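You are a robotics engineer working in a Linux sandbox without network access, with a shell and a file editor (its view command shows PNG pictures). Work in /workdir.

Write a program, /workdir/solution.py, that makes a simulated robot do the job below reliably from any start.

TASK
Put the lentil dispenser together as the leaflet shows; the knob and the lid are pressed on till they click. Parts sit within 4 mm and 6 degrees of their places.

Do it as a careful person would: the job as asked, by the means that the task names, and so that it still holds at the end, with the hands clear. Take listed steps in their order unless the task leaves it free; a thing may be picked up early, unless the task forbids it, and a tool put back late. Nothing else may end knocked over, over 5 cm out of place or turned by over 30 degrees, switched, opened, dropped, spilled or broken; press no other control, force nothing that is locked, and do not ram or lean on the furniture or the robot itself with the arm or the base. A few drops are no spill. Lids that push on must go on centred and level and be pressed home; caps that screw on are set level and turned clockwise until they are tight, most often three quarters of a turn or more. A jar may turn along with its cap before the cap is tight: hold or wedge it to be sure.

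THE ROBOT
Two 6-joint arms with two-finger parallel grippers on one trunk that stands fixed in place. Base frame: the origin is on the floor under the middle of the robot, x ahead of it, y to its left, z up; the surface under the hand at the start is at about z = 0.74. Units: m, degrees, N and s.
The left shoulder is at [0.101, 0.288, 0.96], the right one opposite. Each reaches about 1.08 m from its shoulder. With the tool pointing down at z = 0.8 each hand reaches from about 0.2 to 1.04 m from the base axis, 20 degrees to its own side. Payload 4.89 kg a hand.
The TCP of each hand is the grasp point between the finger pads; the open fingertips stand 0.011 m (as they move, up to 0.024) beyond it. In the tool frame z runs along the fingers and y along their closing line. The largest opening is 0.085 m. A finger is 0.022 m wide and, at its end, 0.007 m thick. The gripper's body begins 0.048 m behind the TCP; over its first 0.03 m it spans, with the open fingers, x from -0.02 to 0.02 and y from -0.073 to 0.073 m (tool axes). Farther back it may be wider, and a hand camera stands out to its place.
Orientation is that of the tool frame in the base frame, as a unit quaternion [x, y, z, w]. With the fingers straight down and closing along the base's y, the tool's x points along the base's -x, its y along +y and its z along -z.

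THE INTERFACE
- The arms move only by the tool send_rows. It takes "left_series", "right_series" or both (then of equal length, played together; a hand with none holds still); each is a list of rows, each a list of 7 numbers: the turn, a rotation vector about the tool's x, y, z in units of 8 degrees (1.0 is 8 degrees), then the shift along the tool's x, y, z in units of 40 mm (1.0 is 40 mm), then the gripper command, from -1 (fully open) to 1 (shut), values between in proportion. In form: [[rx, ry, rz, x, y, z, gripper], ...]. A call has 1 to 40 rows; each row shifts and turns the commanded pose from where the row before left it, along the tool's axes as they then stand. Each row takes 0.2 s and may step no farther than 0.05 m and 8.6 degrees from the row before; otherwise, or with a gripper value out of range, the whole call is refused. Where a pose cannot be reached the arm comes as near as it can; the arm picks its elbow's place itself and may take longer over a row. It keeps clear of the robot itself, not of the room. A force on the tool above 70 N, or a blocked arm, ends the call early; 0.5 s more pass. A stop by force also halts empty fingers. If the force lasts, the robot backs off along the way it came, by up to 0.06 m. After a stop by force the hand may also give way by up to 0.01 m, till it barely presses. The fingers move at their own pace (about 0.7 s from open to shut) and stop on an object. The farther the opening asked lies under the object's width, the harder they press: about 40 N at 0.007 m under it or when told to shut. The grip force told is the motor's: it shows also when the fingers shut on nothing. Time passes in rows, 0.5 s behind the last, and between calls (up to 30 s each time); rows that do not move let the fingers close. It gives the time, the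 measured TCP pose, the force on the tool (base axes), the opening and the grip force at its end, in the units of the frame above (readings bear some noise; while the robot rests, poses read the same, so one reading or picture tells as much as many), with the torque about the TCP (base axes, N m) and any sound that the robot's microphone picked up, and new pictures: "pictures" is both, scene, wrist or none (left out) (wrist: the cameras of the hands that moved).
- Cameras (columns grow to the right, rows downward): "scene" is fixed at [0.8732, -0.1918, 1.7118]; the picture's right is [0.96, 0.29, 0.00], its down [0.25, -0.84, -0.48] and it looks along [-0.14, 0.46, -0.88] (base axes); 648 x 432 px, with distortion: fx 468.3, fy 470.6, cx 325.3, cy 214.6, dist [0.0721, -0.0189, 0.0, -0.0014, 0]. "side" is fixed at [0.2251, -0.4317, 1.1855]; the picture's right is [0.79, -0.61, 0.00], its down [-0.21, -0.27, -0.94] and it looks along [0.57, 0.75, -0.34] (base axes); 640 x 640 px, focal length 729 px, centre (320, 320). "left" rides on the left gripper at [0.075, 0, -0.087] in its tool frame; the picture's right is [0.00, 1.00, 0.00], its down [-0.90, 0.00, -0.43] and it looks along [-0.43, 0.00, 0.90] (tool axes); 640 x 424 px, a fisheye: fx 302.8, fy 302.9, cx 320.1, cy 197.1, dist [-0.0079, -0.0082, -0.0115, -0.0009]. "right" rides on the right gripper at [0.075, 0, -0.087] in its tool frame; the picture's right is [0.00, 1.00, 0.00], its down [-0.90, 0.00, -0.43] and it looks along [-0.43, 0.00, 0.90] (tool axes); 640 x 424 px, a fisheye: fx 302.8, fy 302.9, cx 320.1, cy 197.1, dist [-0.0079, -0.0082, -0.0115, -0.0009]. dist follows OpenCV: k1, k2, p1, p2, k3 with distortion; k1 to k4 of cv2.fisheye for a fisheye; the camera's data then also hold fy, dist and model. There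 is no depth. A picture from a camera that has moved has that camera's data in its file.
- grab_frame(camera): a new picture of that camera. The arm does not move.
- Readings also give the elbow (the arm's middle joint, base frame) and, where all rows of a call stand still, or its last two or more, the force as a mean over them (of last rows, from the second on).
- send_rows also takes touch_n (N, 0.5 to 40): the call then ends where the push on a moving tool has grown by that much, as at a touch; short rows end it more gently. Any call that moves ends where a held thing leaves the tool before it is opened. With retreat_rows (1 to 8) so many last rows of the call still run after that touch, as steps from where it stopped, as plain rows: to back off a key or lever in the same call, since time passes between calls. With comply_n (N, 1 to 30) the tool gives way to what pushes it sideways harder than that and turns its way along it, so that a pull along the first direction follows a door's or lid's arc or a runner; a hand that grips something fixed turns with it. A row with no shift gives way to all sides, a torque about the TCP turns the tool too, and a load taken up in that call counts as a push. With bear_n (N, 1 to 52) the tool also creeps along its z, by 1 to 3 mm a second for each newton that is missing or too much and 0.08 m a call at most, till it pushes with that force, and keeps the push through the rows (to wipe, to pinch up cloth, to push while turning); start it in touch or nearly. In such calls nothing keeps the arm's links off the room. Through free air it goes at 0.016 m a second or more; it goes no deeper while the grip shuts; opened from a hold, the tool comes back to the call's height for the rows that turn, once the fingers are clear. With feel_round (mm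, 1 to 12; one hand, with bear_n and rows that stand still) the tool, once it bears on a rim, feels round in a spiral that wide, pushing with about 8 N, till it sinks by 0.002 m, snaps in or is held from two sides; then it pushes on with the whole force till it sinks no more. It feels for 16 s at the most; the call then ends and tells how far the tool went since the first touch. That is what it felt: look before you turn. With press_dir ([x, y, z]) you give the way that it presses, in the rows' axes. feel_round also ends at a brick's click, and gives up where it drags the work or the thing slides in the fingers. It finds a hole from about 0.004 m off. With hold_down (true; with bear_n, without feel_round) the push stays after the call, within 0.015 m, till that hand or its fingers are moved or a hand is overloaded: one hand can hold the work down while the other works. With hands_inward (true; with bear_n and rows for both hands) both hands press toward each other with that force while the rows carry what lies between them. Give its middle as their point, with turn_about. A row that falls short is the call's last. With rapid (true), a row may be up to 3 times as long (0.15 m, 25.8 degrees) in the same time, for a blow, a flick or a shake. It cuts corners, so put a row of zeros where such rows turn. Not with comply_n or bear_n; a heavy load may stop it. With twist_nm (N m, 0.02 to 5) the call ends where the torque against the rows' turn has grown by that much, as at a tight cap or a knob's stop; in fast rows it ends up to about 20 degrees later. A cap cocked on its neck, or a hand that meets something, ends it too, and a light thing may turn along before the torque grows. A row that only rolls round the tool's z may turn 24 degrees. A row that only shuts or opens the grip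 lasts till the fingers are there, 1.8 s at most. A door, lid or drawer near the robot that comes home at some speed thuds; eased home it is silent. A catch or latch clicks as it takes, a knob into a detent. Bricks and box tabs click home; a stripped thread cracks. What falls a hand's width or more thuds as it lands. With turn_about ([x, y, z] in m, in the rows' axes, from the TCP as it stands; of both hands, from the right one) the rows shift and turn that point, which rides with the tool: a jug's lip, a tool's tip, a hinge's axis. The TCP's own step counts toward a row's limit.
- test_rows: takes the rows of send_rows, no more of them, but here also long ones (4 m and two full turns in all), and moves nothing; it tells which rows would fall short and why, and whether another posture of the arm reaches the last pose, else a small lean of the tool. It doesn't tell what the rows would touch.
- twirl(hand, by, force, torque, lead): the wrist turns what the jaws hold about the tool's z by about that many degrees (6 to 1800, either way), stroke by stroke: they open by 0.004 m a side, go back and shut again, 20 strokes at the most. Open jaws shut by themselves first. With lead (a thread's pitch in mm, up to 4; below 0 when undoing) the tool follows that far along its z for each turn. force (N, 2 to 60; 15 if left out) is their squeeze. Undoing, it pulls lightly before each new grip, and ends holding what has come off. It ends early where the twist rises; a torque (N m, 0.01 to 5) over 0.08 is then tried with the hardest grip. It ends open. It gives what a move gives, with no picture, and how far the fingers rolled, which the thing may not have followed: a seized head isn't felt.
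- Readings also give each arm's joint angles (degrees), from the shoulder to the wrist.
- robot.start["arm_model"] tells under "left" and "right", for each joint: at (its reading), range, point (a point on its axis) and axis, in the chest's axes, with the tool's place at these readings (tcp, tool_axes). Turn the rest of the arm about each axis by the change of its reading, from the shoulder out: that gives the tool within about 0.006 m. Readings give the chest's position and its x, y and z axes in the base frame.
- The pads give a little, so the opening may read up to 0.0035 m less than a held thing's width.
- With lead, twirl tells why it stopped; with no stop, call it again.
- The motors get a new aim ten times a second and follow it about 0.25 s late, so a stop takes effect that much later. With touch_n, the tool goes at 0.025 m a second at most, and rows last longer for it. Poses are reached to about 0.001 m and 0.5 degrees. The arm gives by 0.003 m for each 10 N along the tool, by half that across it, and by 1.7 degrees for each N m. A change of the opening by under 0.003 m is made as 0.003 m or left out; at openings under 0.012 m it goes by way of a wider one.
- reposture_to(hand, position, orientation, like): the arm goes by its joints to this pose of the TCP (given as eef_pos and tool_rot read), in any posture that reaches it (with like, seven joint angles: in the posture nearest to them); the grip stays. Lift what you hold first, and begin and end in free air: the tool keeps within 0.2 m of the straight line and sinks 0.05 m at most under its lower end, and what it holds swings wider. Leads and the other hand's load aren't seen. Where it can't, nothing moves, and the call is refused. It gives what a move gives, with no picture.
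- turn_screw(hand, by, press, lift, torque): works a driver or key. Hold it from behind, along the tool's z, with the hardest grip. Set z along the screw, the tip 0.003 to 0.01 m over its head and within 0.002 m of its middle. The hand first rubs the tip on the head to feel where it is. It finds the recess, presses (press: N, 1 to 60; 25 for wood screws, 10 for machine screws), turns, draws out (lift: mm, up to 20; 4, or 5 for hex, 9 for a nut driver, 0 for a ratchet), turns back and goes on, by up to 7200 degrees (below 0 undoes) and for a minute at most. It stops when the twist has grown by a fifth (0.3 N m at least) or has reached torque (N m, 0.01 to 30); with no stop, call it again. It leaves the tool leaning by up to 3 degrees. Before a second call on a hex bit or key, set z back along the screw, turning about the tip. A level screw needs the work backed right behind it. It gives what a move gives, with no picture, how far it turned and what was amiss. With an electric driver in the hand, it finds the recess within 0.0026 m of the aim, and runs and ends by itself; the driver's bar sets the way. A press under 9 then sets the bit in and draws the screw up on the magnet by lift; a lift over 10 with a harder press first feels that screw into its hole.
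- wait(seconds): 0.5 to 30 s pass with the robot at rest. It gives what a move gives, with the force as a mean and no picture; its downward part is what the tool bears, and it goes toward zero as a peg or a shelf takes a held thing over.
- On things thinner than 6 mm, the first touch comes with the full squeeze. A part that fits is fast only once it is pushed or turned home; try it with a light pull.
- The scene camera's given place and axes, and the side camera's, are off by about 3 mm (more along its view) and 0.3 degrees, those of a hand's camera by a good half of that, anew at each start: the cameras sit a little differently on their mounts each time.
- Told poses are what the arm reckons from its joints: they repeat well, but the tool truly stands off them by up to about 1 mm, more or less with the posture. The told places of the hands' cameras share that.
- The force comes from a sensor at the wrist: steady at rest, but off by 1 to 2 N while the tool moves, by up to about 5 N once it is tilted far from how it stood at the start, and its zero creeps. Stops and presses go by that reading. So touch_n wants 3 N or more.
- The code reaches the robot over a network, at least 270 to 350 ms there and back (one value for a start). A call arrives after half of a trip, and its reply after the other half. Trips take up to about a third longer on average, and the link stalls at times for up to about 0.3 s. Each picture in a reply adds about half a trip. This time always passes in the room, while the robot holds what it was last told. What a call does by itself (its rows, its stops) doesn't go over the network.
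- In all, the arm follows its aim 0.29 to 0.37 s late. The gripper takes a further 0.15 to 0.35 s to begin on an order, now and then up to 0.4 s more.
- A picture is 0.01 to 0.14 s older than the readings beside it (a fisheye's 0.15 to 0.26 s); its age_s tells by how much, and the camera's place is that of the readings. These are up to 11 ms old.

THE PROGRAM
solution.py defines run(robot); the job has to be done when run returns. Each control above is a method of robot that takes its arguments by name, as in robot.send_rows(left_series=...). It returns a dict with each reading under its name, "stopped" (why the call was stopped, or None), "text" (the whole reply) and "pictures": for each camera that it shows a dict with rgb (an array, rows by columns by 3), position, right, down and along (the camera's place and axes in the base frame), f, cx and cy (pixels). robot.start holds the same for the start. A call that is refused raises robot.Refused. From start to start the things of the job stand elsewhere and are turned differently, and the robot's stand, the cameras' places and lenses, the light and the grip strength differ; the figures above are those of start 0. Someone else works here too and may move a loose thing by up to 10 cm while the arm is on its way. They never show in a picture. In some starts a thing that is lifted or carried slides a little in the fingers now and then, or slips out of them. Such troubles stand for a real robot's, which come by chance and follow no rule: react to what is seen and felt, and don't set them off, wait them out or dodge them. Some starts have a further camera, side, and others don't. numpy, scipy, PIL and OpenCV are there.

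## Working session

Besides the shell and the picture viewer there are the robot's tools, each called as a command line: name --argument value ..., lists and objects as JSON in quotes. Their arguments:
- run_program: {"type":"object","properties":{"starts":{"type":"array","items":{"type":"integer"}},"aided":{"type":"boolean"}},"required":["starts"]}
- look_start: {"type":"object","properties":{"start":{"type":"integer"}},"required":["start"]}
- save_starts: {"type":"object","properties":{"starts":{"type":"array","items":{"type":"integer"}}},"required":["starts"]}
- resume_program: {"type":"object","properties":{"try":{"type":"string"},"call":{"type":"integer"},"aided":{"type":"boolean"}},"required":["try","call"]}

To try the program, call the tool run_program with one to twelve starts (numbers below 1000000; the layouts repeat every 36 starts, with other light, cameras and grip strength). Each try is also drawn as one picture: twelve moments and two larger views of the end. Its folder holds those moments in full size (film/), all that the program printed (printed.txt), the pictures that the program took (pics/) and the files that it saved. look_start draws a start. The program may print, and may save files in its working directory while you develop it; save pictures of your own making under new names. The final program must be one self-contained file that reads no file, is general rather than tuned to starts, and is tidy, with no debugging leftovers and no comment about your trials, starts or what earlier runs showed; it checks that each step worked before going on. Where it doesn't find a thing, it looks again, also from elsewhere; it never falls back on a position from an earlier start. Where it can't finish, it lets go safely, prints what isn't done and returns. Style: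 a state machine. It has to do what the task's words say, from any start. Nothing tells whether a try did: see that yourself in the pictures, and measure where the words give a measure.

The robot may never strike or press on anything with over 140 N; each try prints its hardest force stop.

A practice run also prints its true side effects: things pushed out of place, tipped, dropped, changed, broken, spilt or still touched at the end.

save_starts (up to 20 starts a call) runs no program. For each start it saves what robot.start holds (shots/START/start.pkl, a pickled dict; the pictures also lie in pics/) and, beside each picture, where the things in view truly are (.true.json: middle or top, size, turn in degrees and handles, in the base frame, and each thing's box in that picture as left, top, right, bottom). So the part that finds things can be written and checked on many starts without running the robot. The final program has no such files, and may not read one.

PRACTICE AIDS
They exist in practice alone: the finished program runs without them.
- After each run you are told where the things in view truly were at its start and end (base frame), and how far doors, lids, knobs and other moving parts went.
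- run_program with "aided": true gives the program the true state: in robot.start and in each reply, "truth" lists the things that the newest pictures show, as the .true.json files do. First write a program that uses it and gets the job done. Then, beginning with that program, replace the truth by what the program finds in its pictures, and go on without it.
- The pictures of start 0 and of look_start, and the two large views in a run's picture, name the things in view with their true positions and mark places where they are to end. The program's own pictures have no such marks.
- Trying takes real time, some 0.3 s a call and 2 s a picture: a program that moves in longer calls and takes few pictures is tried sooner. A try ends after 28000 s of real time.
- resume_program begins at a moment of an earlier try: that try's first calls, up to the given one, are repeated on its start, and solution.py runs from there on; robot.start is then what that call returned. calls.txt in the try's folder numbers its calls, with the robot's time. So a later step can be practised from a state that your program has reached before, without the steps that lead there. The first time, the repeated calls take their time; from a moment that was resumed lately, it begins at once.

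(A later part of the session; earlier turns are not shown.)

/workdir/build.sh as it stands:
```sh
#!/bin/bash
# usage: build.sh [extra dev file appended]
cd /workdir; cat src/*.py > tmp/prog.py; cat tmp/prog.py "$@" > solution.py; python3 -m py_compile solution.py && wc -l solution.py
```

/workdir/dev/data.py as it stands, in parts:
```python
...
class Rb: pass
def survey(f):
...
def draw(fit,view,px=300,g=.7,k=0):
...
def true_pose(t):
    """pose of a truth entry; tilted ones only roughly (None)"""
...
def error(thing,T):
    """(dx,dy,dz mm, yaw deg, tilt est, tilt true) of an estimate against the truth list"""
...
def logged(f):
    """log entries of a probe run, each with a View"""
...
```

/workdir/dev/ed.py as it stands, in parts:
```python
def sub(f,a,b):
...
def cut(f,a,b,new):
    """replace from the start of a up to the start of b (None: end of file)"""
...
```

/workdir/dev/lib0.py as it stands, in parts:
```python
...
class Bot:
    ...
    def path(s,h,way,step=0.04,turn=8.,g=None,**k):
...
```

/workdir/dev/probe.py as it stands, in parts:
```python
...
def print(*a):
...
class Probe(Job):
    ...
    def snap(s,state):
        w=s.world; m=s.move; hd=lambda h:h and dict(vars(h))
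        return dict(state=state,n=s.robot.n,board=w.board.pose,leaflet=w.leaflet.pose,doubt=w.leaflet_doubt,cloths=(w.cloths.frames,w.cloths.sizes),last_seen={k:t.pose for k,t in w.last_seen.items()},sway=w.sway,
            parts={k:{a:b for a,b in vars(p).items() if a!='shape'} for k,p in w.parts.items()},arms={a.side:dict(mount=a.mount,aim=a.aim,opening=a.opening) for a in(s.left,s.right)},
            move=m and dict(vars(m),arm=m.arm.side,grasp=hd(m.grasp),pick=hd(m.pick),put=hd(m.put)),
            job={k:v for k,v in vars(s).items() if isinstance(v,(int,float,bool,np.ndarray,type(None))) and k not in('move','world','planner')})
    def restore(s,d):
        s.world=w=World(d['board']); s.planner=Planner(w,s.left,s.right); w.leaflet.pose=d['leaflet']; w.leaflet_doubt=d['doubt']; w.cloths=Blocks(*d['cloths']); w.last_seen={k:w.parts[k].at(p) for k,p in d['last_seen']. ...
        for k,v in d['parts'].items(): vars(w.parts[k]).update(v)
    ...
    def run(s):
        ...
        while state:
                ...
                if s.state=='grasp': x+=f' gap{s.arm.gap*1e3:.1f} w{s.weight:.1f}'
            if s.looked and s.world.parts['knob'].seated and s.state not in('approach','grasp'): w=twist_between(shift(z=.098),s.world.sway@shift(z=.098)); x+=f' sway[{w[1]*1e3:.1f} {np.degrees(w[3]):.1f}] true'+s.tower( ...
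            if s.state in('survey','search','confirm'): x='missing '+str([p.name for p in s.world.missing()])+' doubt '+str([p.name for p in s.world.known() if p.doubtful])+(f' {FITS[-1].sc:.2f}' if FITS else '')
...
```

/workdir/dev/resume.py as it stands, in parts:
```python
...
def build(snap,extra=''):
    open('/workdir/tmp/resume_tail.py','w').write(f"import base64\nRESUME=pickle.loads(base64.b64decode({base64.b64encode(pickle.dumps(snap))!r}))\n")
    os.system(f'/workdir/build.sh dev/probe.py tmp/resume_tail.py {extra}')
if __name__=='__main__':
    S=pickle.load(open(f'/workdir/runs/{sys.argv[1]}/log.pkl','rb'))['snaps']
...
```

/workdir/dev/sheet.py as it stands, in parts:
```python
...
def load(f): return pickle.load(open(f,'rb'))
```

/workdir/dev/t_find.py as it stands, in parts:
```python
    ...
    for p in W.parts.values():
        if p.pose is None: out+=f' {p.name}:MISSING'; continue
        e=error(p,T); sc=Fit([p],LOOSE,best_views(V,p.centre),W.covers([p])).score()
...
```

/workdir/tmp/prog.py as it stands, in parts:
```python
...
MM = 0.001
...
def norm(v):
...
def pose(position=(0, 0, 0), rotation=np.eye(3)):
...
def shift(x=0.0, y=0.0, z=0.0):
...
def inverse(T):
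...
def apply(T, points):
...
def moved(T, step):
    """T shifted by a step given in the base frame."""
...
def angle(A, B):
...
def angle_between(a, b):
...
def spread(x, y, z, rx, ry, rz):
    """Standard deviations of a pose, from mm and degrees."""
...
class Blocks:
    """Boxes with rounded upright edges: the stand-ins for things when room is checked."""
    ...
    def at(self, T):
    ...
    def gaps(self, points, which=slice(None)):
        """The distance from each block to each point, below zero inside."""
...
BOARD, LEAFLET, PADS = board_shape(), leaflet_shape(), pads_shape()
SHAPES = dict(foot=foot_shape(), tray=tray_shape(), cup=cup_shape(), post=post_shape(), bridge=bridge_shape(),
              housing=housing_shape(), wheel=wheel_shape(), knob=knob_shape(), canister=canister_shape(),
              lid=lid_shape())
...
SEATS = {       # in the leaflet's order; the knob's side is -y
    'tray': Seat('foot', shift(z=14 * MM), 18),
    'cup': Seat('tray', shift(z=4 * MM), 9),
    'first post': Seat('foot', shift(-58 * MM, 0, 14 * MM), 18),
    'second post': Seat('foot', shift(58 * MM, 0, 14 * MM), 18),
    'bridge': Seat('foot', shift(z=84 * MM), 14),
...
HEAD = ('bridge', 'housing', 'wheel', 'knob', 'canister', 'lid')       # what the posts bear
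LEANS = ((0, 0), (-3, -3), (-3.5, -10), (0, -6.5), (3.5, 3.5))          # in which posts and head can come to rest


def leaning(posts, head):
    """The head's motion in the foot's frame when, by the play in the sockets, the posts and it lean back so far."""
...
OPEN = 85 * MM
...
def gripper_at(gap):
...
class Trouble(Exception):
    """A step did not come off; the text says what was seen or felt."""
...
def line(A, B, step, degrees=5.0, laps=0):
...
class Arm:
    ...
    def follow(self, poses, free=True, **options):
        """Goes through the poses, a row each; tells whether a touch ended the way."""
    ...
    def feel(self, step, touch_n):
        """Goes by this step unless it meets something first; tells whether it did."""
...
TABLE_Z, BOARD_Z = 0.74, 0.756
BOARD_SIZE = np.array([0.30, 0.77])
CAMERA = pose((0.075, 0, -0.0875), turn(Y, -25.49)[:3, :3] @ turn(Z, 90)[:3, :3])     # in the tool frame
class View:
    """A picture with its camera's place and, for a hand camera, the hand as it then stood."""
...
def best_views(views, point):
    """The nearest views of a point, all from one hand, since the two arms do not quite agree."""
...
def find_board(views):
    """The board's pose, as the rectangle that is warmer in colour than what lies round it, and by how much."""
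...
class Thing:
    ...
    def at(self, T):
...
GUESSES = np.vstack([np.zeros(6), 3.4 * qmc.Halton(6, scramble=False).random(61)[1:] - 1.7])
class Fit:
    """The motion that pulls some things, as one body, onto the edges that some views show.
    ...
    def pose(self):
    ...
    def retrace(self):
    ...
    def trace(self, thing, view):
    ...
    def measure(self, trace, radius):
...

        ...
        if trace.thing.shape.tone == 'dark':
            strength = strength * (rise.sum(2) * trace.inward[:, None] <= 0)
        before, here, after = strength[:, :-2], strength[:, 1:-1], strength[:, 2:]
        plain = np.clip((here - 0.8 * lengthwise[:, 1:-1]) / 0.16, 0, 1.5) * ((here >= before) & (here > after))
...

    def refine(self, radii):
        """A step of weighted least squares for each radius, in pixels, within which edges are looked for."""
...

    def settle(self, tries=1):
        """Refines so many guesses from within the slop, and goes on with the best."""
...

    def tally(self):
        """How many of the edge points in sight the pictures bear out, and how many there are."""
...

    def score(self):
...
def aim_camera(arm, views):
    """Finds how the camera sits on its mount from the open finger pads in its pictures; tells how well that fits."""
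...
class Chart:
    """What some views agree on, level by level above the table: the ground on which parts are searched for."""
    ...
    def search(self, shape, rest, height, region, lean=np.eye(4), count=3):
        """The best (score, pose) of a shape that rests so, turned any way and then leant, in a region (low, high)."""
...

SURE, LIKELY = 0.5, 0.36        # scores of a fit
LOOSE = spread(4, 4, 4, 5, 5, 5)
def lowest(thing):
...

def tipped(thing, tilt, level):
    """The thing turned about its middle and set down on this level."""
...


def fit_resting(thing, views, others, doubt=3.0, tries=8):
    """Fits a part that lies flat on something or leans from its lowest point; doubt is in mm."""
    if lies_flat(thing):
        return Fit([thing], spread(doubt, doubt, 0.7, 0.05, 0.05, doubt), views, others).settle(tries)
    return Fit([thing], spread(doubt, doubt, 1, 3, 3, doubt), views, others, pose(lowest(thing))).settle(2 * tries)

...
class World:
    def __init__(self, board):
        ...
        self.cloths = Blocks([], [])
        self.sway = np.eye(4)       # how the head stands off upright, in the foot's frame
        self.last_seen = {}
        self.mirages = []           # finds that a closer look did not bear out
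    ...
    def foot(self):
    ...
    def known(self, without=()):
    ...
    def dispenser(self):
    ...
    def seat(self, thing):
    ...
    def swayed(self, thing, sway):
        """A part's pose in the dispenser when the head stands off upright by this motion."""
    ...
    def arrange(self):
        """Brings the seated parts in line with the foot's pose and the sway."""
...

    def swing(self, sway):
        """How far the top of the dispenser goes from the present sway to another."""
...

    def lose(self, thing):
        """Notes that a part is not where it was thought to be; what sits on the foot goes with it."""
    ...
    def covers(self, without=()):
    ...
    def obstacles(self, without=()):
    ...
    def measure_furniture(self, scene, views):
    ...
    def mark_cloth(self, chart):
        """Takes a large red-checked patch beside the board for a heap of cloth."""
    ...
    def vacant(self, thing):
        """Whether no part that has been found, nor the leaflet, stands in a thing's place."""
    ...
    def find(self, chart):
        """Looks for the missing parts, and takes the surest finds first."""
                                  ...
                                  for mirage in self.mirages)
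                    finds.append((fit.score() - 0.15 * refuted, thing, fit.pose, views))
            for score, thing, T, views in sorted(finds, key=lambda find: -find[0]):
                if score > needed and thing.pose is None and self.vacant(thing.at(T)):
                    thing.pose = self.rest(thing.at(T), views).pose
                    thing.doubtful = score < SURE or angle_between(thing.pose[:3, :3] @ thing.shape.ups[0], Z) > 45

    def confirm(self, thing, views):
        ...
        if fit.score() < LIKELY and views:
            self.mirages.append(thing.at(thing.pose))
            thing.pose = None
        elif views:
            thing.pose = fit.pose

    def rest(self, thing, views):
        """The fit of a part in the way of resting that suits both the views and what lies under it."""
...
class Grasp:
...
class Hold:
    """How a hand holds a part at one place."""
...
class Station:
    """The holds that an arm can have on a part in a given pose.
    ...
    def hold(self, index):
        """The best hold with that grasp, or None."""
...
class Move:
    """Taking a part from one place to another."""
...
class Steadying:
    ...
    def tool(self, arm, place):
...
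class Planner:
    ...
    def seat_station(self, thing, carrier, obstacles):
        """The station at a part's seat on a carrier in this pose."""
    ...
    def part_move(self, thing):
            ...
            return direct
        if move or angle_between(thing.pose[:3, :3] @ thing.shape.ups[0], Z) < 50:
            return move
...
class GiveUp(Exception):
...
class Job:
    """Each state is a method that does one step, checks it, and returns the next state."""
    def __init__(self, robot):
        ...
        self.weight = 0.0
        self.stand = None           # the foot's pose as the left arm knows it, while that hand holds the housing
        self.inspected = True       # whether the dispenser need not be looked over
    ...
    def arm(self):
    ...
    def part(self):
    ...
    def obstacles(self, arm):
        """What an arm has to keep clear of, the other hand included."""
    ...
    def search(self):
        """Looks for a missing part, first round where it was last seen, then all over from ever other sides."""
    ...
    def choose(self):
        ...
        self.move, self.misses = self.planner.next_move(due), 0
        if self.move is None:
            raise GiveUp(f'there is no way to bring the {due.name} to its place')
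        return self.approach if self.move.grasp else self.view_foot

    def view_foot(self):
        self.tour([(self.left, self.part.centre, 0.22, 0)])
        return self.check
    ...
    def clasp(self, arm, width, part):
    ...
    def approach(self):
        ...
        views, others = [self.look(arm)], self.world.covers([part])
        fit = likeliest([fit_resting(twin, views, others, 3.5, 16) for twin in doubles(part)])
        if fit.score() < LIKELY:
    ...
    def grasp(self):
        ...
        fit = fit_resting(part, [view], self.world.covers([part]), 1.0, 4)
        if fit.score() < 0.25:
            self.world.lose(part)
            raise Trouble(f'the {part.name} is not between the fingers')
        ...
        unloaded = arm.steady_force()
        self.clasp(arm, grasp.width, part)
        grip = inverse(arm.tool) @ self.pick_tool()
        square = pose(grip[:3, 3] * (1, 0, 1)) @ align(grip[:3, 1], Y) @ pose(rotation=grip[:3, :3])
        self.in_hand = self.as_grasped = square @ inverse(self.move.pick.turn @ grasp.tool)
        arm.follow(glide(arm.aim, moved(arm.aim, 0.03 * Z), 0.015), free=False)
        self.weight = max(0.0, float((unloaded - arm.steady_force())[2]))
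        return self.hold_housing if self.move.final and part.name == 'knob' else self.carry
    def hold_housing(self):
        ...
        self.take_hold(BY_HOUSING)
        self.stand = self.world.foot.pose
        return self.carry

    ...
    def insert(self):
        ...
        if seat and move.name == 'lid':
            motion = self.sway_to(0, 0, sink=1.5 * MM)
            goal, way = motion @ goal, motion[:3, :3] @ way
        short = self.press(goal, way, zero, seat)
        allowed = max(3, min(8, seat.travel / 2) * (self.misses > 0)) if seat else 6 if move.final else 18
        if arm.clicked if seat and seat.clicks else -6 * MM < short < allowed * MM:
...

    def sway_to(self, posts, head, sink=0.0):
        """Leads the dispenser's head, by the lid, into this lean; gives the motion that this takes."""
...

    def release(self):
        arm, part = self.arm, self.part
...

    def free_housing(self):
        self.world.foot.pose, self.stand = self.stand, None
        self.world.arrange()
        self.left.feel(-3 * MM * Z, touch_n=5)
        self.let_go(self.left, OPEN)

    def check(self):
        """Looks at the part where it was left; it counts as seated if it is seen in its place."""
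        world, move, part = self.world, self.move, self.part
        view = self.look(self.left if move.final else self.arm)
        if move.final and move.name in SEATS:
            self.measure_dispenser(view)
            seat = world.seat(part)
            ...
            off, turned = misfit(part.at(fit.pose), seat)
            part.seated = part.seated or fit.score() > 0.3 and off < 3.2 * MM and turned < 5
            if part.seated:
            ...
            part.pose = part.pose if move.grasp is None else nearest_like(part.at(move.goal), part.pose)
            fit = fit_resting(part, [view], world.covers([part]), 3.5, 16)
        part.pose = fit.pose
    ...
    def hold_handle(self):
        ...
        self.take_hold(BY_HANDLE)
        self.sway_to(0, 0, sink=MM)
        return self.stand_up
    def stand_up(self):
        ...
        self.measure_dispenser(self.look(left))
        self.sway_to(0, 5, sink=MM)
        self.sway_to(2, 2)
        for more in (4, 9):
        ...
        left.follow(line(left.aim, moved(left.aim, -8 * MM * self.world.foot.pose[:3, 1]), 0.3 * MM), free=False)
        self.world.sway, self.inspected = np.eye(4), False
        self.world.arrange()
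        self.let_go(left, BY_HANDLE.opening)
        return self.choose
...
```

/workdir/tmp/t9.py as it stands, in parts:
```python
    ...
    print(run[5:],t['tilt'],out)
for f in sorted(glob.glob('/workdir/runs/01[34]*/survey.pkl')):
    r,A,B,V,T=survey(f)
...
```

View /workdir/tmp/v.png

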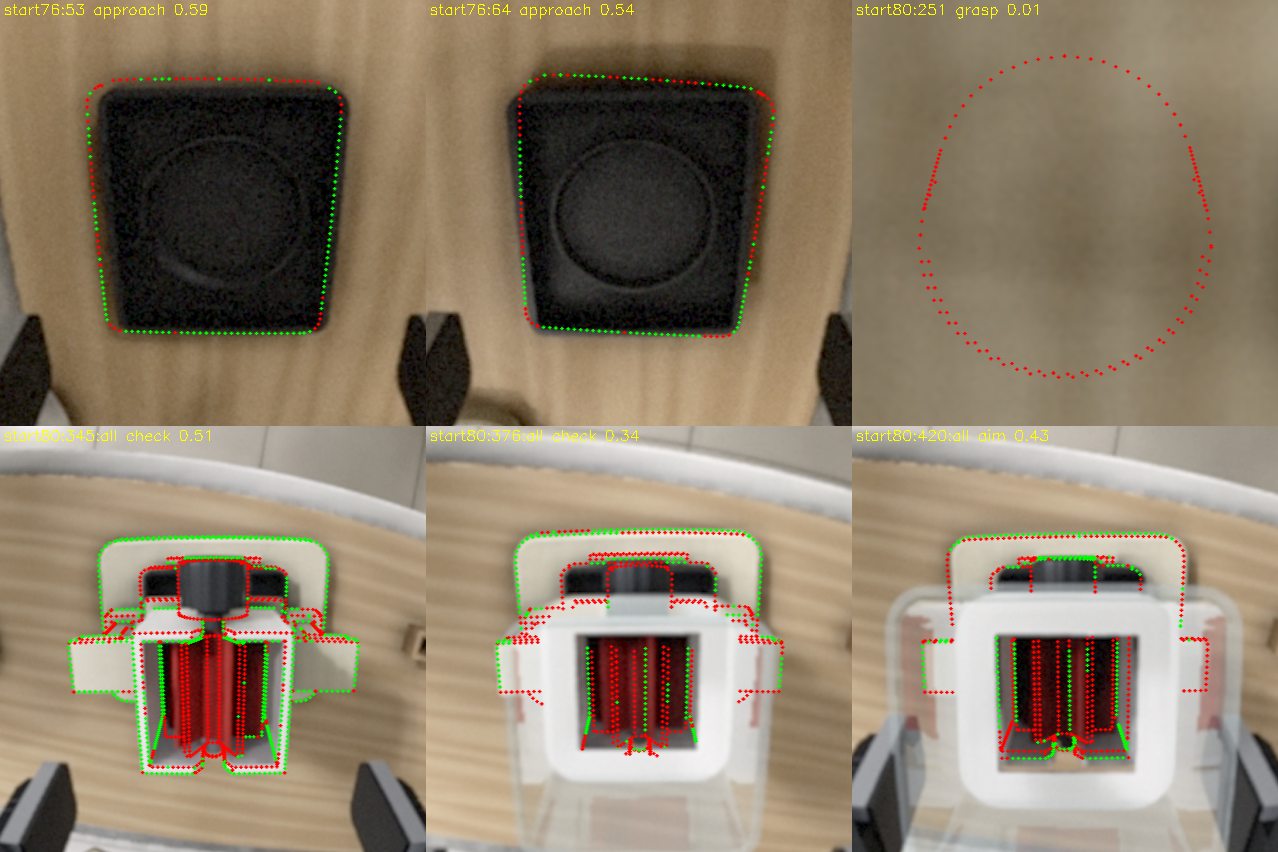

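```bash
cd /workdir; grep "approach\|grasp" runs/029_start76/trace.txt | cut -c1-110 | head -16; cat > tmp/t12.py <<'E'
import sys; sys.path[:0]=['/workdir/dev']
from data import *
np.set_printoptions(suppress=True,precision=1)
for run in sorted(glob.glob('/workdir/runs/02[5689]*/log.pkl')):
    d=load(run); L=logged(run); out=run[14:26]
    for s in('left','right'):
        V=[e['view'] for e in L if e['side']==s and e['state']=='survey']
        a=V[0].arm; sc=aim_camera(a,V[:3]).score(); m=a.mount.copy(); f=aim_camera(a,V)
        out+=f" {s} {m*1e3} {sc:.2f} all {a.mount*1e3} {f.score():.2f} f{V[0].picture['f']:.0f}"
    print(out)
E
python3 tmp/t12.py
```

```text
[26 t67] approach 67 foot[-0.2  1.5 -0.8] y5 t0
[36 t83] grasp 66 foot[ 0.   1.4 -0.8] y5 t0 gap22.0 w12.9
[53 t112] approach 59 tray[3.  0.4 0.2] y-90 t0
grasp: the hand met something on its way to the tray
[64 t134] approach 53 tray[1.9 3.6 0.1] y-90 t0
[72 t147] grasp 43 tray[ 1.5  3.9 -0.1] y-90 t0 gap80.9 w0.8
[95 t186] approach 48 cup[0.3 1.3 0.2] y8 t34
[102 t199] grasp 72 cup[ 0.4  1.5 -0.5] y8 t34 gap52.4 w1.7
[117 t226] approach 50 cup[ 0.   1.6 -0.3] y-26 t0
[127 t242] grasp 67 cup[-0.2  1.5  0.5] y-26 t0 gap52.7 w1.0
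[144 t269] approach 57 firs[-0.5  1.3 -0.1] y-90 t0
[154 t285] grasp 61 firs[-0.7  1.1 -0.1] y-90 t0 gap9.9 w0.5
[171 t311] approach 55 seco[-0.7  1.5 -0. ] y-90 t0
[181 t327] grasp 56 seco[-0.9  1.3  0. ] y-90 t0 gap9.9 w0.4
[193 t348] approach 60 brid[0.2 0.5 2.6] y89 t8
[200 t361] grasp 68 brid[-0.3  0.6  1.1] y89 t8 gap63.5 w1.4
025_start1/l left [-0.   0.1 -0. ] 0.65 all [-0.  0.  0.] 0.69 f303 right [-0.  0. -0.] 0.58 all [-0.  0. -0.] 0.58 f303
025_start9/l left [-0.  0. -0.] 0.56 all [-0. -0.  0.] 0.65 f303 right [ 0. -0.  0.] 0.48 all [ 0. -0.  0.] 0.48 f303
026_start0/l left [-0. -0.  0.] 0.50 all [-0.  -0.   0.1] 0.61 f303 right [-0. -0.  0.] 0.55 all [-0. -0.  0.] 0.55 f303
026_start15/ left [-0.  0.  0.] 0.60 all [-0. -0.  0.] 0.67 f303 right [ 0.  0. -0.] 0.60 all [ 0.  0. -0.] 0.60 f303
026_start17/ left [-0.   0.2 -0.2] 0.62 all [-0.  0. -0.] 0.66 f303 right [0. 0. 0.] 0.55 all [0. 0. 0.] 0.55 f303
026_start26/ left [-0.  0.  0.] 0.61 all [-0. -0.  0.] 0.67 f303 right [ 0.  0. -0.] 0.51 all [ 0.  0. -0.] 0.51 f303
028_start15/ left [-0.  0.  0.] 0.60 all [-0. -0.  0.] 0.67 f303 right [ 0.  0. -0.] 0.60 all [ 0.  0. -0.] 0.60 f303
028_start17/ left [-0.   0.2 -0.2] 0.61 all [-0.  0.  0.] 0.65 f303 right [0. 0. 0.] 0.56 all [0. 0. 0.] 0.56 f303
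028_start26/ left [-0.  0.  0.] 0.61 all [-0. -0.  0.] 0.67 f303 right [ 0.  0. -0.] 0.51 all [ 0.  0. -0.] 0.51 f303
029_start100 left [-0.  0. -0.] 0.59 all [-0. -0.  0.] 0.66 f303 right [ 0. -0.  0.] 0.54 all [ 0. -0.  0.] 0.54 f303
029_start107 left [ 0. -0.  0.] 0.52 all [-0. -0.  0.] 0.62 f303 right [0. 0. 0.] 0.54 all [0. 0. 0.] 0.54 f303
029_start76/ left [ 0.  -0.1 -0.1] 0.62 all [ 0. -0.  0.] 0.64 f303 right [ 0.1 -0.1  0.1] 0.71 all [ 0.1 -0.1  0.1] 0.71 f303
029_start80/ left [ 0.  -0.1 -0.2] 0.57 all [ 0.  -0.  -0.1] 0.63 f303 right [ 0.  0. -0.] 0.57 all [ 0.  0. -0.] 0.57 f303
029_start92/ left [0. 0. 0.] 0.57 all [-0. -0.  0.] 0.63 f303 right [0. 0. 0.] 0.60 all [0. 0. 0.] 0.60 f303
029_start93/ left [ 0.   0.1 -0.1] 0.48 all [-0.  0.  0.] 0.56 f303 right [-0.  -0.1 -0. ] 0.56 all [-0.  -0.1 -0. ] 0.56 f303
```

```bash
cd /workdir; cat > tmp/t13.py <<'E'
import sys; sys.path[:0]=['/workdir/dev']
from data import *
np.set_printoptions(suppress=True,precision=1)
L=logged('runs/029_start76'); ims=[]
print(L[0]['view'].arm.mount*1e3, L[5]['view'].arm.mount*1e3)
for e in L:
    if e['n'] in (53,64,72):
        t=[t for t in e['truth'] if t['name']=='spill tray'][0]; v=e['view']
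        th=Thing('tray',SHAPES['tray'],e['poses']['tray']); print(e['n'],'prior',error(th,e['truth']),t['size'] if 'size' in t else t)
        tt=Thing('tray',SHAPES['tray'],true_pose(t)); f=fit_resting(tt,[v],[],1.5,8); print('  from truth',f.score(),error(tt.at(f.pose),e['truth']))
        g=Fit([tt],LOOSE,[v]).settle(16); print('  free',g.score(),error(tt.at(g.pose),e['truth']))
        ims.append(draw(f,v,420,1.0))
cv2.imwrite('tmp/v.png',np.hstack(ims))
E
python3 tmp/t13.py
```

```text
[ 0.3 -0.4  0.8] [ 0.1 -0.9  0.1]
53 prior [-0.8  3.1 -0.   0.2  0.   0. ] [0.092, 0.08, 0.013]
  from truth 0.6561685462501714 [0.  0.6 0.  0.  0.  0. ]
  free 0.8140954627456748 [ 1.2  4.  -5.6  0.1  1.5  0. ]
64 prior [ 3.   0.4  0.2 -0.6  0.   0. ] [0.092, 0.08, 0.013]
  from truth 0.6931939952547425 [ 0.   1.8 -0.4 -0.1  0.   0. ]
  free 0.773909229277126 [-1.8 -5.  -7.7 -0.2  3.3  0. ]
```

View /workdir/tmp/v.png

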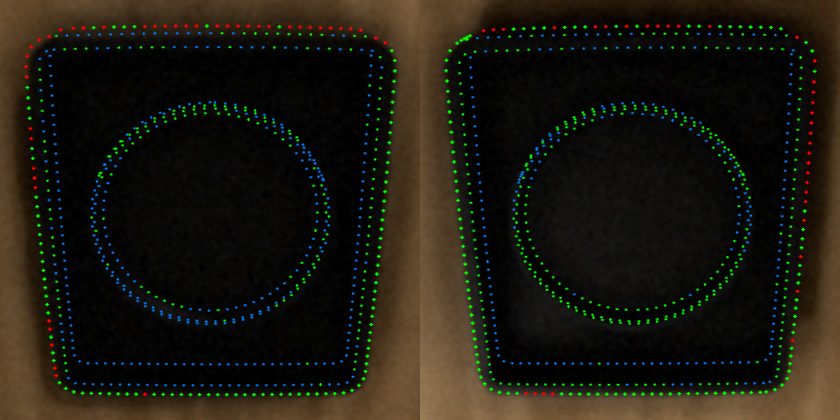

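```bash
cd /workdir; cat > dev/snap.py <<'E'
import sys; sys.path[:0]=['/workdir/dev']
from data import *
def restore(run,n=None,state=None):
    d=load(f'/workdir/runs/{run}/log.pkl'); r=Rb(); r.start=d['start']; r.Refused=KeyError
    S=[s for s in d['snaps'] if (n is None or s['n']==n) and (state is None or s['state']==state)]; s=S[-1]
    j=Job(r); j.world=w=World(s['board']); j.planner=Planner(w,j.left,j.right); w.leaflet.pose=s['leaflet']; w.leaflet_doubt=s['doubt']; w.cloths=Blocks(*s['cloths']); w.sway=s['sway']
    for k,v in s['parts'].items(): vars(w.parts[k]).update(v)
    for k,v in s['arms'].items(): vars(getattr(j,k)).update(v); getattr(j,k).tool=v['aim']
    vars(j).update(s['job']); m=s['move']
    if m: j.move=Move(**dict(m,arm=getattr(j,m['arm']),grasp=m['grasp'] and Grasp(**m['grasp']),pick=m['pick'] and Hold(**m['pick']),put=m['put'] and Hold(**m['put'])))
    return j,d
E
cat > tmp/t14.py <<'E'
import sys; sys.path[:0]=['/workdir/dev']
from snap import *
np.set_printoptions(suppress=True,precision=3,linewidth=160)
j,d=restore('029_start107',state='choose'); w=j.world; P=j.planner
T=[t for e in d['log'] for t in e['truth']]
print('board',w.board.pose[:3,3],'leaflet',w.leaflet.pose[:3,3],w.leaflet_doubt,[t['centre'] for t in T if 'leaf' in t['name']][:1],w.cloths.frames[:,:3,3])
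for p in w.known(): print(p.name,error(p,T).round(1),end='; ')
th=w.parts['tray']; ob=w.obstacles([th]); st=Station(j.left,th,ob); seat=P.seat_station(th,w.foot.pose,ob)
for i,g in enumerate(st.grasps):
    if np.isfinite(st.costs[i].min()) and g.cost<1: 
        k=st.costs[i].argmin(); tool=st.tools[i,k]; h=gripper_at(.085); gp=(ob.gaps(apply(tool,h.points))-h.radii).min(1)
        print('\n',i,round(angle_between(tool[:3,2],-Z)),st.costs[i].round(1),st.hold(i) and st.hold(i).cost,seat.costs[i].round(1),seat.hold(i) and seat.hold(i).cost,gp.argmin(),gp.min().round(4),end='')
E
python3 tmp/t14.py
```

```text
board [0.872 0.331 0.756] leaflet [1.046 0.373 0.744] 0.005 [[1.144, 0.373, 0.873]] [[ 0.914 -0.174  0.765]]
foot [ 0.3  0.5 -0.4 -0.1  0.   0. ]; tray [ 0.4 -0.   0.1 -0.   0.   0. ]; cup [0.5 0.8 0.  0.  0.  0. ]; first post [-0.   1.1  0.   0.2  0.   0. ]; second post [163.  -33.9 -36.9 -12.   90.    0. ]; bridge [ 2.7  0.7 -1.4 -0.2  0.   0. ]; housing [-0.7  1.1  0.4 -0.2  0.   0. ]; wheel [-1.4  0.3 -0.9  0.  90.  90. ]; knob [-1.5 -0.5 -0.4  0.   0.   0. ]; canister [-1.5 -0.2 -0.1 -0.2  0.   0. ]; lid [-1.6 -0.2 -0.1  0.6  0.   0. ]; 
 12 90 [20.2  inf] None [inf inf] None 0 -0.0814
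 14 75 [14.1  inf] None [inf inf] None 0 -0.0547
 16 60 [ 9. inf] None [inf inf] None 0 -0.0231
 18 45 [5.1 inf] None [5.2 inf] None 12 -0.0121
 20 30 [2.2 inf] None [2.3 2.7] None 17 -0.0037
 22 15 [0.6 inf] None [0.6 0.9] None 17 -0.0037
 24 0 [0.6 inf] None [0.  0.3] 1.7161241988987068 17 -0.0034
 25 0 [inf 0.6] None [0.3 0. ] 1.7161241988987068 17 -0.0034
 27 15 [inf 0.6] None [0.9 0.6] None 17 -0.0037
 29 30 [inf 2.2] None [2.7 2.3] None 17 -0.0037
 31 45 [inf 5.1] None [inf 5.2] None 12 -0.0121
 33 60 [inf  9.] None [inf inf] None 0 -0.0231
 35 75 [ inf 14.1] None [inf inf] None 0 -0.0547
 37 90 [ inf 20.2] None [inf inf] None 0 -0.0814
```

```bash
cd /workdir; cat > dev/t_find2.py <<'E'
"""re-runs the survey's find on logged probe runs"""
import sys; sys.path[:0]=['/workdir/dev']
from data import *
np.set_printoptions(suppress=True)
def surveys():
    for f in sorted(glob.glob('/workdir/runs/01[34]*/survey.pkl'))+sorted(glob.glob('/workdir/runs/0[2-9]*/log.pkl')):
        yield f
def get(f):
    if f.endswith('survey.pkl'): return survey(f)
    d=load(f); E=[e for e in d['log'] if e['state']=='survey']
    if not E or not E[0]['truth']: return None
    r=Rb(); r.start=d['start']; A={s:Arm(r,s) for s in('left','right')}
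    B,sc=find_board([View(p,A.get(k)) for k,p in r.start['pictures'].items()])
    V=[View(e['pic'],A[e['side']]) for e in E]
    return r,list(A.values()),B,V,list({(t['name'],tuple(t['centre'])):t for e in E for t in e['truth']}.values())
if __name__=='__main__':
  F=[f for f in surveys() if re.search(sys.argv[1],f)]; F=list({re.search('start(\\d+)',f)[1]:f for f in F}.values())
  for f in F[int(sys.argv[2])::int(sys.argv[3])]:
    g=get(f)
    if not g: continue
    r,A,B,V,T=g; t0=time.time()
    for a in A: aim_camera(a,[v for v in V if v.arm is a][:3])
    W=World(B); W.measure_furniture(View(r.start['pictures']['scene']),V[3:]); ch=Chart(V,W.board.pose); W.mark_cloth(ch); W.find(ch)
    out=f.split('/')[3][4:]+f' {time.time()-t0:.0f}s'
    for p in W.parts.values():
        if p.pose is None: out+=f' {p.name}:MISSING'; continue
        e=error(p,T); sc=Fit([p],LOOSE,best_views(V,p.centre),W.covers([p])).score()
        out+=f' {p.name[:2]}{sc*100:.0f}'+'?'*p.doubtful+(' !'+str(e.round()) if e is not None and(norm(e[:3])>4.5 or abs(e[3])>5 or abs(e[4]-e[5])>4) else '')
    print(out,flush=True)
E
python3 dev/t_find2.py '/0(1[34]|2[5689])' 0 2 > tmp/o1 2>&1 & python3 dev/t_find2.py '/0(1[34]|2[5689])' 1 2; wait; cat tmp/o1
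```

```text
start15 13s fo75 tr72 cu56 fi69 se55 br65 ho62? ![ -1.  -1.  -0. -87.  90.  90.] wh62? kn72 ca83 li86
start26 12s fo71 tr68 cu49 fi70 se60 br66 ho68 wh66 kn71 ca80 li59
start44 10s fo84 tr78 cu57 fi67 se58 br66 ho73 wh55 kn66 ca76 li69
start56 10s fo73 tr92 cu53 fi63 se57 br68 ho62 wh59 kn68 ca82 li80
start60 13s fo79 tr69 cu71 fi64 se55 br73 ho57 wh66 kn77 ca81 li92
start71 13s fo76 tr84 cu57 fi69 se53 br70 ho68 wh65 kn71 ca75 li82
start9 11s fo78 tr67 cu50? ![  1.   1.  -0.   0. 180.   0.] fi65 ![ 0. -0.  0.  5.  0.  0.] se53 br66 ho69 wh60 kn73 ca83 li73
start107 13s fo82 tr75 cu57 fi58 se57? ![164. -35. -37.  20.  90.   0.] br68 ho64 wh68 kn69 ca70 li87
start80 11s fo77 tr75 cu44 fi60 se44 br60 ho61 wh64 kn75 ca85 li87
start93 10s fo79 tr70 cu52? ![ -1.   1.   0.   0. 180.   0.] fi56 se56 br58 ho55 wh59 kn65 ca82 li81
start0 13s fo83 tr78 cu68 fi75 se59 br69 ho71 wh68 kn68 ![ 2. -5. -0.  0.  0.  0.] ca83 li75
start17 15s fo69 tr60 cu45 fi61 se56 br63 ho72 wh56 kn56? ca74 li95
start40 12s fo79 tr78 cu67 fi67 se62 br72 ho67 wh63 kn82 ca81 li87
start48 13s fo74 tr66 cu56 fi70 se60 br66 ho67 wh64 kn58 ca81 li80
start57 11s fo81 tr72 cu51 fi65 se62 br64 ho66 wh59 kn60 ca77 li74
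start65 13s fo68 tr66 cu42 fi54 se53 br55 ho68 wh58 kn59 ca77 li79
start1 11s fo74 tr74 cu57 fi68 se56 br68 ho64 wh64 kn65 ca86 li90
start100 11s fo78 tr70 cu50 fi71 se61 br69 ho75 wh71 kn79 ca82 li95
start76 11s fo72 tr78 cu63 fi62 se51 br61 ho74 wh33? kn86 ca83 li92
Traceback (most recent call last):
  File "/workdir/dev/t_find2.py", line 28, in <module>
    out+=f' {p.name[:2]}{sc*100:.0f}'+'?'*p.doubtful+(' !'+str(e.round()) if e is not None and(norm(e[:3])>4.5 or abs(e[3])>5 or abs(e[4]-e[5])>4) else '')
                                      ~~~^~~~~~~~~~~
TypeError: can't multiply sequence by non-int of type 'numpy.bool'
```

```bash
cd /workdir; cp tmp/prog.py tmp/prog_old.py; python3 - <<'E'
import sys; sys.path.insert(0,'dev')
from ed import *
cut('d','    def settle(self, tries=1):','    def tally','''    def attempt(self, twist, radii):
        self.twist = twist
        self.refine(radii)
        return self.score() - 0.002 * norm(self.twist / self.slop) ** 2, self.twist

    def settle(self, tries=1):
        """Refines so many guesses from within the slop, then some round the best, and goes on with the best of all."""
        results = [self.attempt(guess * self.slop, (6, 4, 3, 2.5, 2)) for guess in GUESSES[:tries]]
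        best = max(results, key=lambda result: result[0])[1]
        results += [self.attempt(best + 0.5 * guess * self.slop, (4, 3, 2)) for guess in GUESSES[1:tries]]
        self.twist = max(results, key=lambda result: result[0])[1]
        self.retrace()
        self.refine((3, 2, 2, 1.5))
        return self

''')
sub('d','''            strength = strength * (rise.sum(2) * trace.inward[:, None] <= 0)
''','''            strength = DARK * strength * (rise.sum(2) * trace.inward[:, None] <= 0)
''')
sub('d','BOARD_SIZE = np','DARK = 1.0\nBOARD_SIZE = np')
sub('dev/t_find2.py',"'?'*p.doubtful","'?'*bool(p.doubtful)")
E
./build.sh; cat > dev/t_fit.py <<'E'
"""approach fits on all logs: errors against the truth, less each run's median"""
import sys; sys.path[:0]=['/workdir/dev']
from data import *
import prog
np.set_printoptions(suppress=True,precision=1)
R={}
variants=eval(sys.argv[1]); only=sys.argv[2].split(',') if len(sys.argv)>2 else None
for run in sorted(glob.glob('/workdir/runs/02[5689]*/log.pkl')):
    for e in logged(run):
        if e['state']!='approach' or e['poses'][e['name']] is None or only and e['name'] not in only: continue
        th={k:Thing(k,SHAPES[k.split()[-1]],p) for k,p in e['poses'].items() if p is not None}; part=th.pop(e['name']); others=[Thing('board',BOARD,e['board']),*th.values()]
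        e0=error(part,e['truth'])
        if e0 is None or norm(e0[:3])>8: continue
        for v in variants:
            prog.DARK=v[0]; t0=time.time()
            f=fit_resting(part,[e['view']],others,3.5,v[1]); er=error(part.at(f.pose),e['truth'])
            R.setdefault((v,e['name'].split()[-1]),[]).append((norm(er[:2]),abs(er[3]),f.score(),time.time()-t0))
for k in sorted(R,key=lambda k:k[::-1]):
    a=np.array(R[k]); print(k,len(a),'xy mean %.1f'%a[:,0].mean(),'worst',np.sort(a[:,0])[-3:],'yaw',np.sort(a[:,1])[-2:],'score %.2f min %.2f'%(a[:,2].mean(),a[:,2].min()),'t %.1f'%a[:,3].mean())
E
python3 dev/t_fit.py "[(1,16),(1,40),(.5,16),(.35,16),(.35,40)]" tray,lid,knob > tmp/o1 & python3 dev/t_fit.py "[(1,16),(1,40)]" foot,cup,"first post","second post",bridge,housing,wheel,canister; wait; cat tmp/o1
```

```text
2179 solution.py
((1, 16), 'bridge') 14 xy mean 0.9 worst [1.5 1.7 1.7] yaw [0.9 0.9] score 0.65 min 0.52 t 0.2
((1, 40), 'bridge') 14 xy mean 0.9 worst [1.5 1.7 1.7] yaw [0.9 0.9] score 0.65 min 0.52 t 0.5
((1, 16), 'canister') 11 xy mean 1.2 worst [1.6 2.  3.1] yaw [0.5 0.5] score 0.80 min 0.74 t 0.2
((1, 40), 'canister') 11 xy mean 1.3 worst [1.6 2.  3.1] yaw [0.5 0.5] score 0.80 min 0.74 t 0.5
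((1, 16), 'cup') 19 xy mean 1.4 worst [2.7 3.3 4. ] yaw [0. 0.] score 0.57 min 0.23 t 0.1
((1, 40), 'cup') 19 xy mean 1.6 worst [2.7 3.4 6.7] yaw [0. 0.] score 0.58 min 0.28 t 0.3
((1, 16), 'foot') 13 xy mean 0.9 worst [1.1 1.3 1.5] yaw [0.4 1.1] score 0.70 min 0.62 t 0.2
((1, 40), 'foot') 13 xy mean 0.9 worst [1.1 1.2 1.5] yaw [0.4 1. ] score 0.70 min 0.63 t 0.4
((1, 16), 'housing') 23 xy mean 0.8 worst [1.7 1.8 1.8] yaw [33.3 42.1] score 0.77 min 0.59 t 0.2
((1, 40), 'housing') 23 xy mean 0.8 worst [1.7 1.8 1.8] yaw [33.4 42.1] score 0.77 min 0.59 t 0.4
((1, 16), 'post') 25 xy mean 1.1 worst [2.  2.  2.1] yaw [2.8 4.7] score 0.61 min 0.41 t 0.1
((1, 40), 'post') 25 xy mean 1.1 worst [2.  2.  2.1] yaw [2.8 4.7] score 0.61 min 0.41 t 0.2
((1, 16), 'wheel') 11 xy mean 0.8 worst [1.1 1.5 1.5] yaw [0.3 0.4] score 0.63 min 0.55 t 0.2
((1, 40), 'wheel') 11 xy mean 0.8 worst [1.1 1.5 1.5] yaw [0.4 0.5] score 0.63 min 0.57 t 0.4
((0.35, 16), 'knob') 16 xy mean 2.0 worst [2.6 2.9 3.2] yaw [0. 0.] score 0.36 min 0.20 t 0.1
((0.35, 40), 'knob') 16 xy mean 2.0 worst [2.6 2.9 3.2] yaw [0. 0.] score 0.36 min 0.20 t 0.2
((0.5, 16), 'knob') 16 xy mean 2.0 worst [2.6 3.  3.1] yaw [0. 0.] score 0.55 min 0.40 t 0.1
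((1, 16), 'knob') 16 xy mean 2.0 worst [2.6 3.  3.1] yaw [0. 0.] score 0.73 min 0.58 t 0.1
((1, 40), 'knob') 16 xy mean 2.0 worst [2.6 3.  3. ] yaw [0. 0.] score 0.73 min 0.58 t 0.2
((0.35, 16), 'lid') 12 xy mean 1.0 worst [1.3 1.5 1.9] yaw [0.5 1. ] score 0.74 min 0.00 t 0.1
((0.35, 40), 'lid') 12 xy mean 1.0 worst [1.5 1.5 1.9] yaw [0.5 1. ] score 0.74 min 0.00 t 0.3
((0.5, 16), 'lid') 12 xy mean 1.0 worst [1.4 1.5 1.9] yaw [0.5 1. ] score 0.82 min 0.00 t 0.1
((1, 16), 'lid') 12 xy mean 0.9 worst [1.3 1.4 1.9] yaw [0.6 1. ] score 0.84 min 0.00 t 0.1
((1, 40), 'lid') 12 xy mean 0.9 worst [1.2 1.4 1.9] yaw [0.6 1. ] score 0.84 min 0.00 t 0.3
((0.35, 16), 'tray') 15 xy mean 1.2 worst [2.2 2.2 2.6] yaw [0.3 0.8] score 0.68 min 0.53 t 0.3
((0.35, 40), 'tray') 15 xy mean 1.2 worst [2.2 2.2 2.6] yaw [0.3 0.8] score 0.68 min 0.53 t 0.6
((0.5, 16), 'tray') 15 xy mean 1.4 worst [1.9 1.9 6.4] yaw [0.8 1.2] score 0.76 min 0.44 t 0.3
((1, 16), 'tray') 15 xy mean 1.3 worst [1.6 2.3 3. ] yaw [0.6 0.8] score 0.86 min 0.59 t 0.3
((1, 40), 'tray') 15 xy mean 1.1 worst [1.6 1.6 2.3] yaw [0.3 0.8] score 0.87 min 0.70 t 0.6
```

```bash
cd /workdir; python3 - <<'E'
import sys; sys.path.insert(0,'dev')
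from ed import *
sub('d','DARK * strength','strength'); sub('d','DARK = 1.0\n','')
sub('e','''        return Fit([thing], spread(doubt, doubt, 0.7, 0.05, 0.05, doubt), views, others).settle(tries)
    return Fit([thing], spread(doubt, doubt, 1, 3, 3, doubt), views, others, pose(lowest(thing))).settle(2 * tries)''',
'''        return Fit([thing], spread(doubt, doubt, 0.7, 0.05, 0.05, doubt), views, others).settle(tries)
    return Fit([thing], spread(doubt, doubt, 1, 3, 3, doubt), views, others, pose(lowest(thing))).settle(2 * tries)''')
sub('g','fit_resting(twin, views, others, 3.5, 16)','fit_resting(twin, views, others, 3.5, 48)')
sub('g','world.covers([part]), 3.5, 16)','world.covers([part]), 3.5, 48)')
# leans
sub('b','''LEANS = ((0, 0), (-3, -3), (-3.5, -10), (0, -6.5), (3.5, 3.5))          # in which posts and head can come to rest
''','''STRAIGHT, SLUMPED = (0, 0), (-3.5, -10.5)       # leans of posts and head; slumped, all play in the sockets is used up
LEANS = (STRAIGHT, SLUMPED, (-3, -3), (0, -6.5), (3.5, 3.5))            # in which they can come to rest
''')
sub('e','''        self.sway = np.eye(4)       # how the head stands off upright, in the foot's frame
''','''        self.lean = STRAIGHT
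        self.sway = np.eye(4)       # just how the head stands off upright, in the foot's frame
''')
cut('e','    def swing(self, sway):','    def lose(self','''    def set_lean(self, lean):
        self.lean, self.sway = lean, leaning(*lean)
        self.arrange()

    def stands_straight(self):
        return norm(apply(self.sway, 0.23 * Z) - 0.23 * Z) < 4 * MM and angle(self.sway, np.eye(4)) < 2.5

    def measure_dispenser(self, views, doubt):
        """Fits the seated parts to the views, for each way that they may lean; tells whether they are seen.

        doubt is in mm. Once the knob weighs on the head, that and the foot are also fitted each by itself.
        Wheel and knob are left out, as they turn and slide freely.
        """
        top_heavy = self.parts['knob'].seated
        parts = [part for part in self.dispenser() if part.name not in ('wheel', 'knob')]
        base, head = parts[:3], [part for part in parts if part.name in HEAD]
        leans = [self.lean] + [lean for lean in LEANS if head and lean != self.lean]
        slop = spread(doubt, doubt, doubt / 2, 0.1, 0.1, doubt / 2)
        fits = [Fit([part.at(self.swayed(part, leaning(*lean))) for part in parts], slop, views, self.covers(parts))
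                for lean in leans]
        scores = [fit.settle(int(4 * doubt)).score() for fit in fits]
        best = int(np.argmax([scores[0] + (0.05 if top_heavy else 0.1), *scores[1:]]))
        if scores[best] < FAINT:
            return False
        self.foot.pose = fits[best].pose
        self.set_lean(leans[best])
        if top_heavy:
            hinge = self.foot.pose @ self.sway @ shift(z=98 * MM)
            slop = spread(1, 1.5, 0.5, 0.2 if self.lean == SLUMPED else 1.5, 0.3, 0.7)
            bridge = Fit(head, slop, views, self.covers(head), hinge).settle(12).pose
            slop = spread(0.3, 1.5, 0.3, 0.05, 0.05, 0.3)
            self.foot.pose = Fit(base, slop, views, self.covers(base), self.foot.pose).settle(8).pose
            self.sway = inverse(self.foot.pose) @ bridge @ inverse(SEATS['bridge'].place)
            self.arrange()
        return True

''')
sub('e','SURE, LIKELY = 0.5, 0.36 ','SURE, LIKELY, FAINT = 0.5, 0.36, 0.27 ')
sub('g','''        if fit.score() < 0.25:
            self.world.lose(part)''','''        if fit.score() < FAINT:
            self.world.lose(part)''')
sub('g','fit.score() > 0.3 and off','fit.score() > FAINT and off')
cut('g','    def sway_to(self','    def release','''    def sway_to(self, lean, sink=0.0):
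        """Leads the dispenser's head, which the left hand holds, into this lean; gives the motion that this takes."""
        world, left = self.world, self.left
        motion = world.foot.pose @ leaning(*lean) @ inverse(world.foot.pose @ world.sway)
        left.follow([*line(left.aim, moved(motion @ left.aim, -sink * Z), 3 * MM, 1.5)], free=False)
        world.set_lean(lean)
        return motion

''')
sub('g','self.sway_to(0, 0, sink=1.5 * MM)','self.sway_to(STRAIGHT, sink=1.5 * MM)')
sub('g','self.sway_to(0, 0, sink=MM)','self.sway_to(STRAIGHT, sink=MM)')
sub('g','self.sway_to(0, 5, sink=MM)','self.sway_to((0, 5), sink=MM)')
sub('g','self.sway_to(2, 2)','self.sway_to((2, 2))')
sub('g','''        self.world.sway, self.inspected = np.eye(4), False
        self.world.arrange()
''','''        self.world.set_lean(STRAIGHT)
        self.inspected = False
''')
cut('g','    def free_housing(self):','    def check','''    def free_housing(self):
        """Lets go of the housing; with the knob on, the head would fall forward, so it is first lowered that way."""
        world = self.world
        world.foot.pose, world.sway, self.stand = *self.stand, None
        world.arrange()
        self.left.feel(-3 * MM * Z, touch_n=5)
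        if world.parts['knob'].seated:
            self.sway_to(np.multiply(SLUMPED, 0.9))
            world.set_lean(SLUMPED)
        self.let_go(self.left, OPEN)

''')
sub('g','self.stand = self.world.foot.pose\n','self.stand = self.world.foot.pose, self.world.sway\n')
sub('g',"# the foot's pose as the left arm knows it, while that hand holds the housing","# foot's pose and sway as the left arm knows them, while it holds the housing")
sub('g','max(3, min(8, seat.travel / 2) * (self.misses > 0))','(min(8, 0.7 * seat.travel) if self.misses else 3)')
# find priors, mirages
sub('e','''                    finds.append((fit.score() - 0.15 * refuted, thing, fit.pose, views))
            for score, thing, T, views in sorted(finds, key=lambda find: -find[0]):
                if score > needed and thing.pose is None and self.vacant(thing.at(T)):
                    thing.pose = self.rest(thing.at(T), views).pose
                    thing.doubtful = score < SURE or angle_between(thing.pose[:3, :3] @ thing.shape.ups[0], Z) > 45
''','''                    score = fit.score() - 0.2 * refuted
                    finds.append((score + 0.18 * is_upright(thing.at(fit.pose)), score, thing, fit.pose, views))
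            for _, score, thing, T, views in sorted(finds, key=lambda find: -find[0]):
                if score > needed and thing.pose is None and self.vacant(thing.at(T)):
                    thing.pose = self.rest(thing.at(T), views).pose
                    thing.doubtful = score < SURE or not is_upright(thing)
''')
sub('e','''def tipped(thing''','''def is_upright(thing):
    """Whether a part rests about as it usually does."""
    return ((thing.pose @ thing.shape.turns)[:, 2, :3] @ thing.shape.ups[0]).max() > 0.65


def tipped(thing''')
sub('e','''            self.mirages.append(thing.at(thing.pose))
            thing.pose = None
        elif views:
            thing.pose = fit.pose
''','''            self.refute(thing)
        elif views:
            thing.pose = fit.pose

    def refute(self, thing):
        self.mirages.append(thing.at(thing.pose))
        thing.pose = None
''')
sub('f','if move or angle_between(thing.pose[:3, :3] @ thing.shape.ups[0], Z) < 50:','if move or is_upright(thing):')
sub('g','''        if self.move is None:
            raise GiveUp(f'there is no way to bring the {due.name} to its place')
''','''        if self.move is None:
            for part in world.known():
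                if part is due or not (part.seated or is_upright(part)):
                    world.refute(part)
            raise Trouble(f'no way is seen to bring the {due.name} to its place')
''')
sub('g','''        self.clasp(arm, grasp.width, part)
        grip =''','''        try:
            self.clasp(arm, grasp.width, part)
        except Blocked:
            self.world.refute(part) if self.setbacks[part.name] else self.world.lose(part)
            raise
        grip =''')
sub('dev/probe.py',"sway=w.sway,\n","sway=w.sway,lean=w.lean,\n")
sub('dev/probe.py',"w.sway=d['sway']","w.sway=d['sway']; w.lean=d['lean']")
sub('dev/probe.py',"(int,float,bool,np.ndarray,type(None))","(int,float,bool,tuple,np.ndarray,type(None))")
sub('dev/probe.py',"x+=f' sway[","x+=f' {s.world.lean} sway[")
E
./build.sh; python3 dev/t_find2.py '/0(1[34]|2[5689])' 0 2 > tmp/o1 2>&1 & python3 dev/t_find2.py '/0(1[34]|2[5689])' 1 2 > tmp/o2 2>&1; wait; cat tmp/o1 tmp/o2 | grep '[?!M]'
```

```text
2203 solution.py
start0 18s fo83 tr79 cu68 fi74 se59 br69 ho71 wh68 kn68 ![ 2. -5. -0.  0.  0.  0.] ca83 li76
start17 19s fo69 tr60 cu45 fi61 se56 br63 ho72 wh56 kn56? ca74 li95
start92 14s fo78 tr57 cu40? fi61 se54 br61 ho62 wh57 kn70 ca81 li84
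start15 17s fo75 tr72 cu56 fi69 se55 br65 ho62? ![ -1.  -1.  -0. -85.  90.  90.] wh62 kn72 ca83 li86
start9 15s fo79 tr68 cu50? ![  1.   1.  -0.   0. 180.   0.] fi65 ![ 0. -0.  0.  5.  0.  0.] se54 br65 ho69 wh59 kn73 ca83 li73
start107 18s fo82 tr76 cu59 fi59 se46? br69 ho64 wh68 kn70 ca70 li87
start93 15s fo79 tr71 cu52? ![ -1.   1.   0.   0. 180.   0.] fi57 se56 br57 ho54 wh61 kn66 ca82 li81
```

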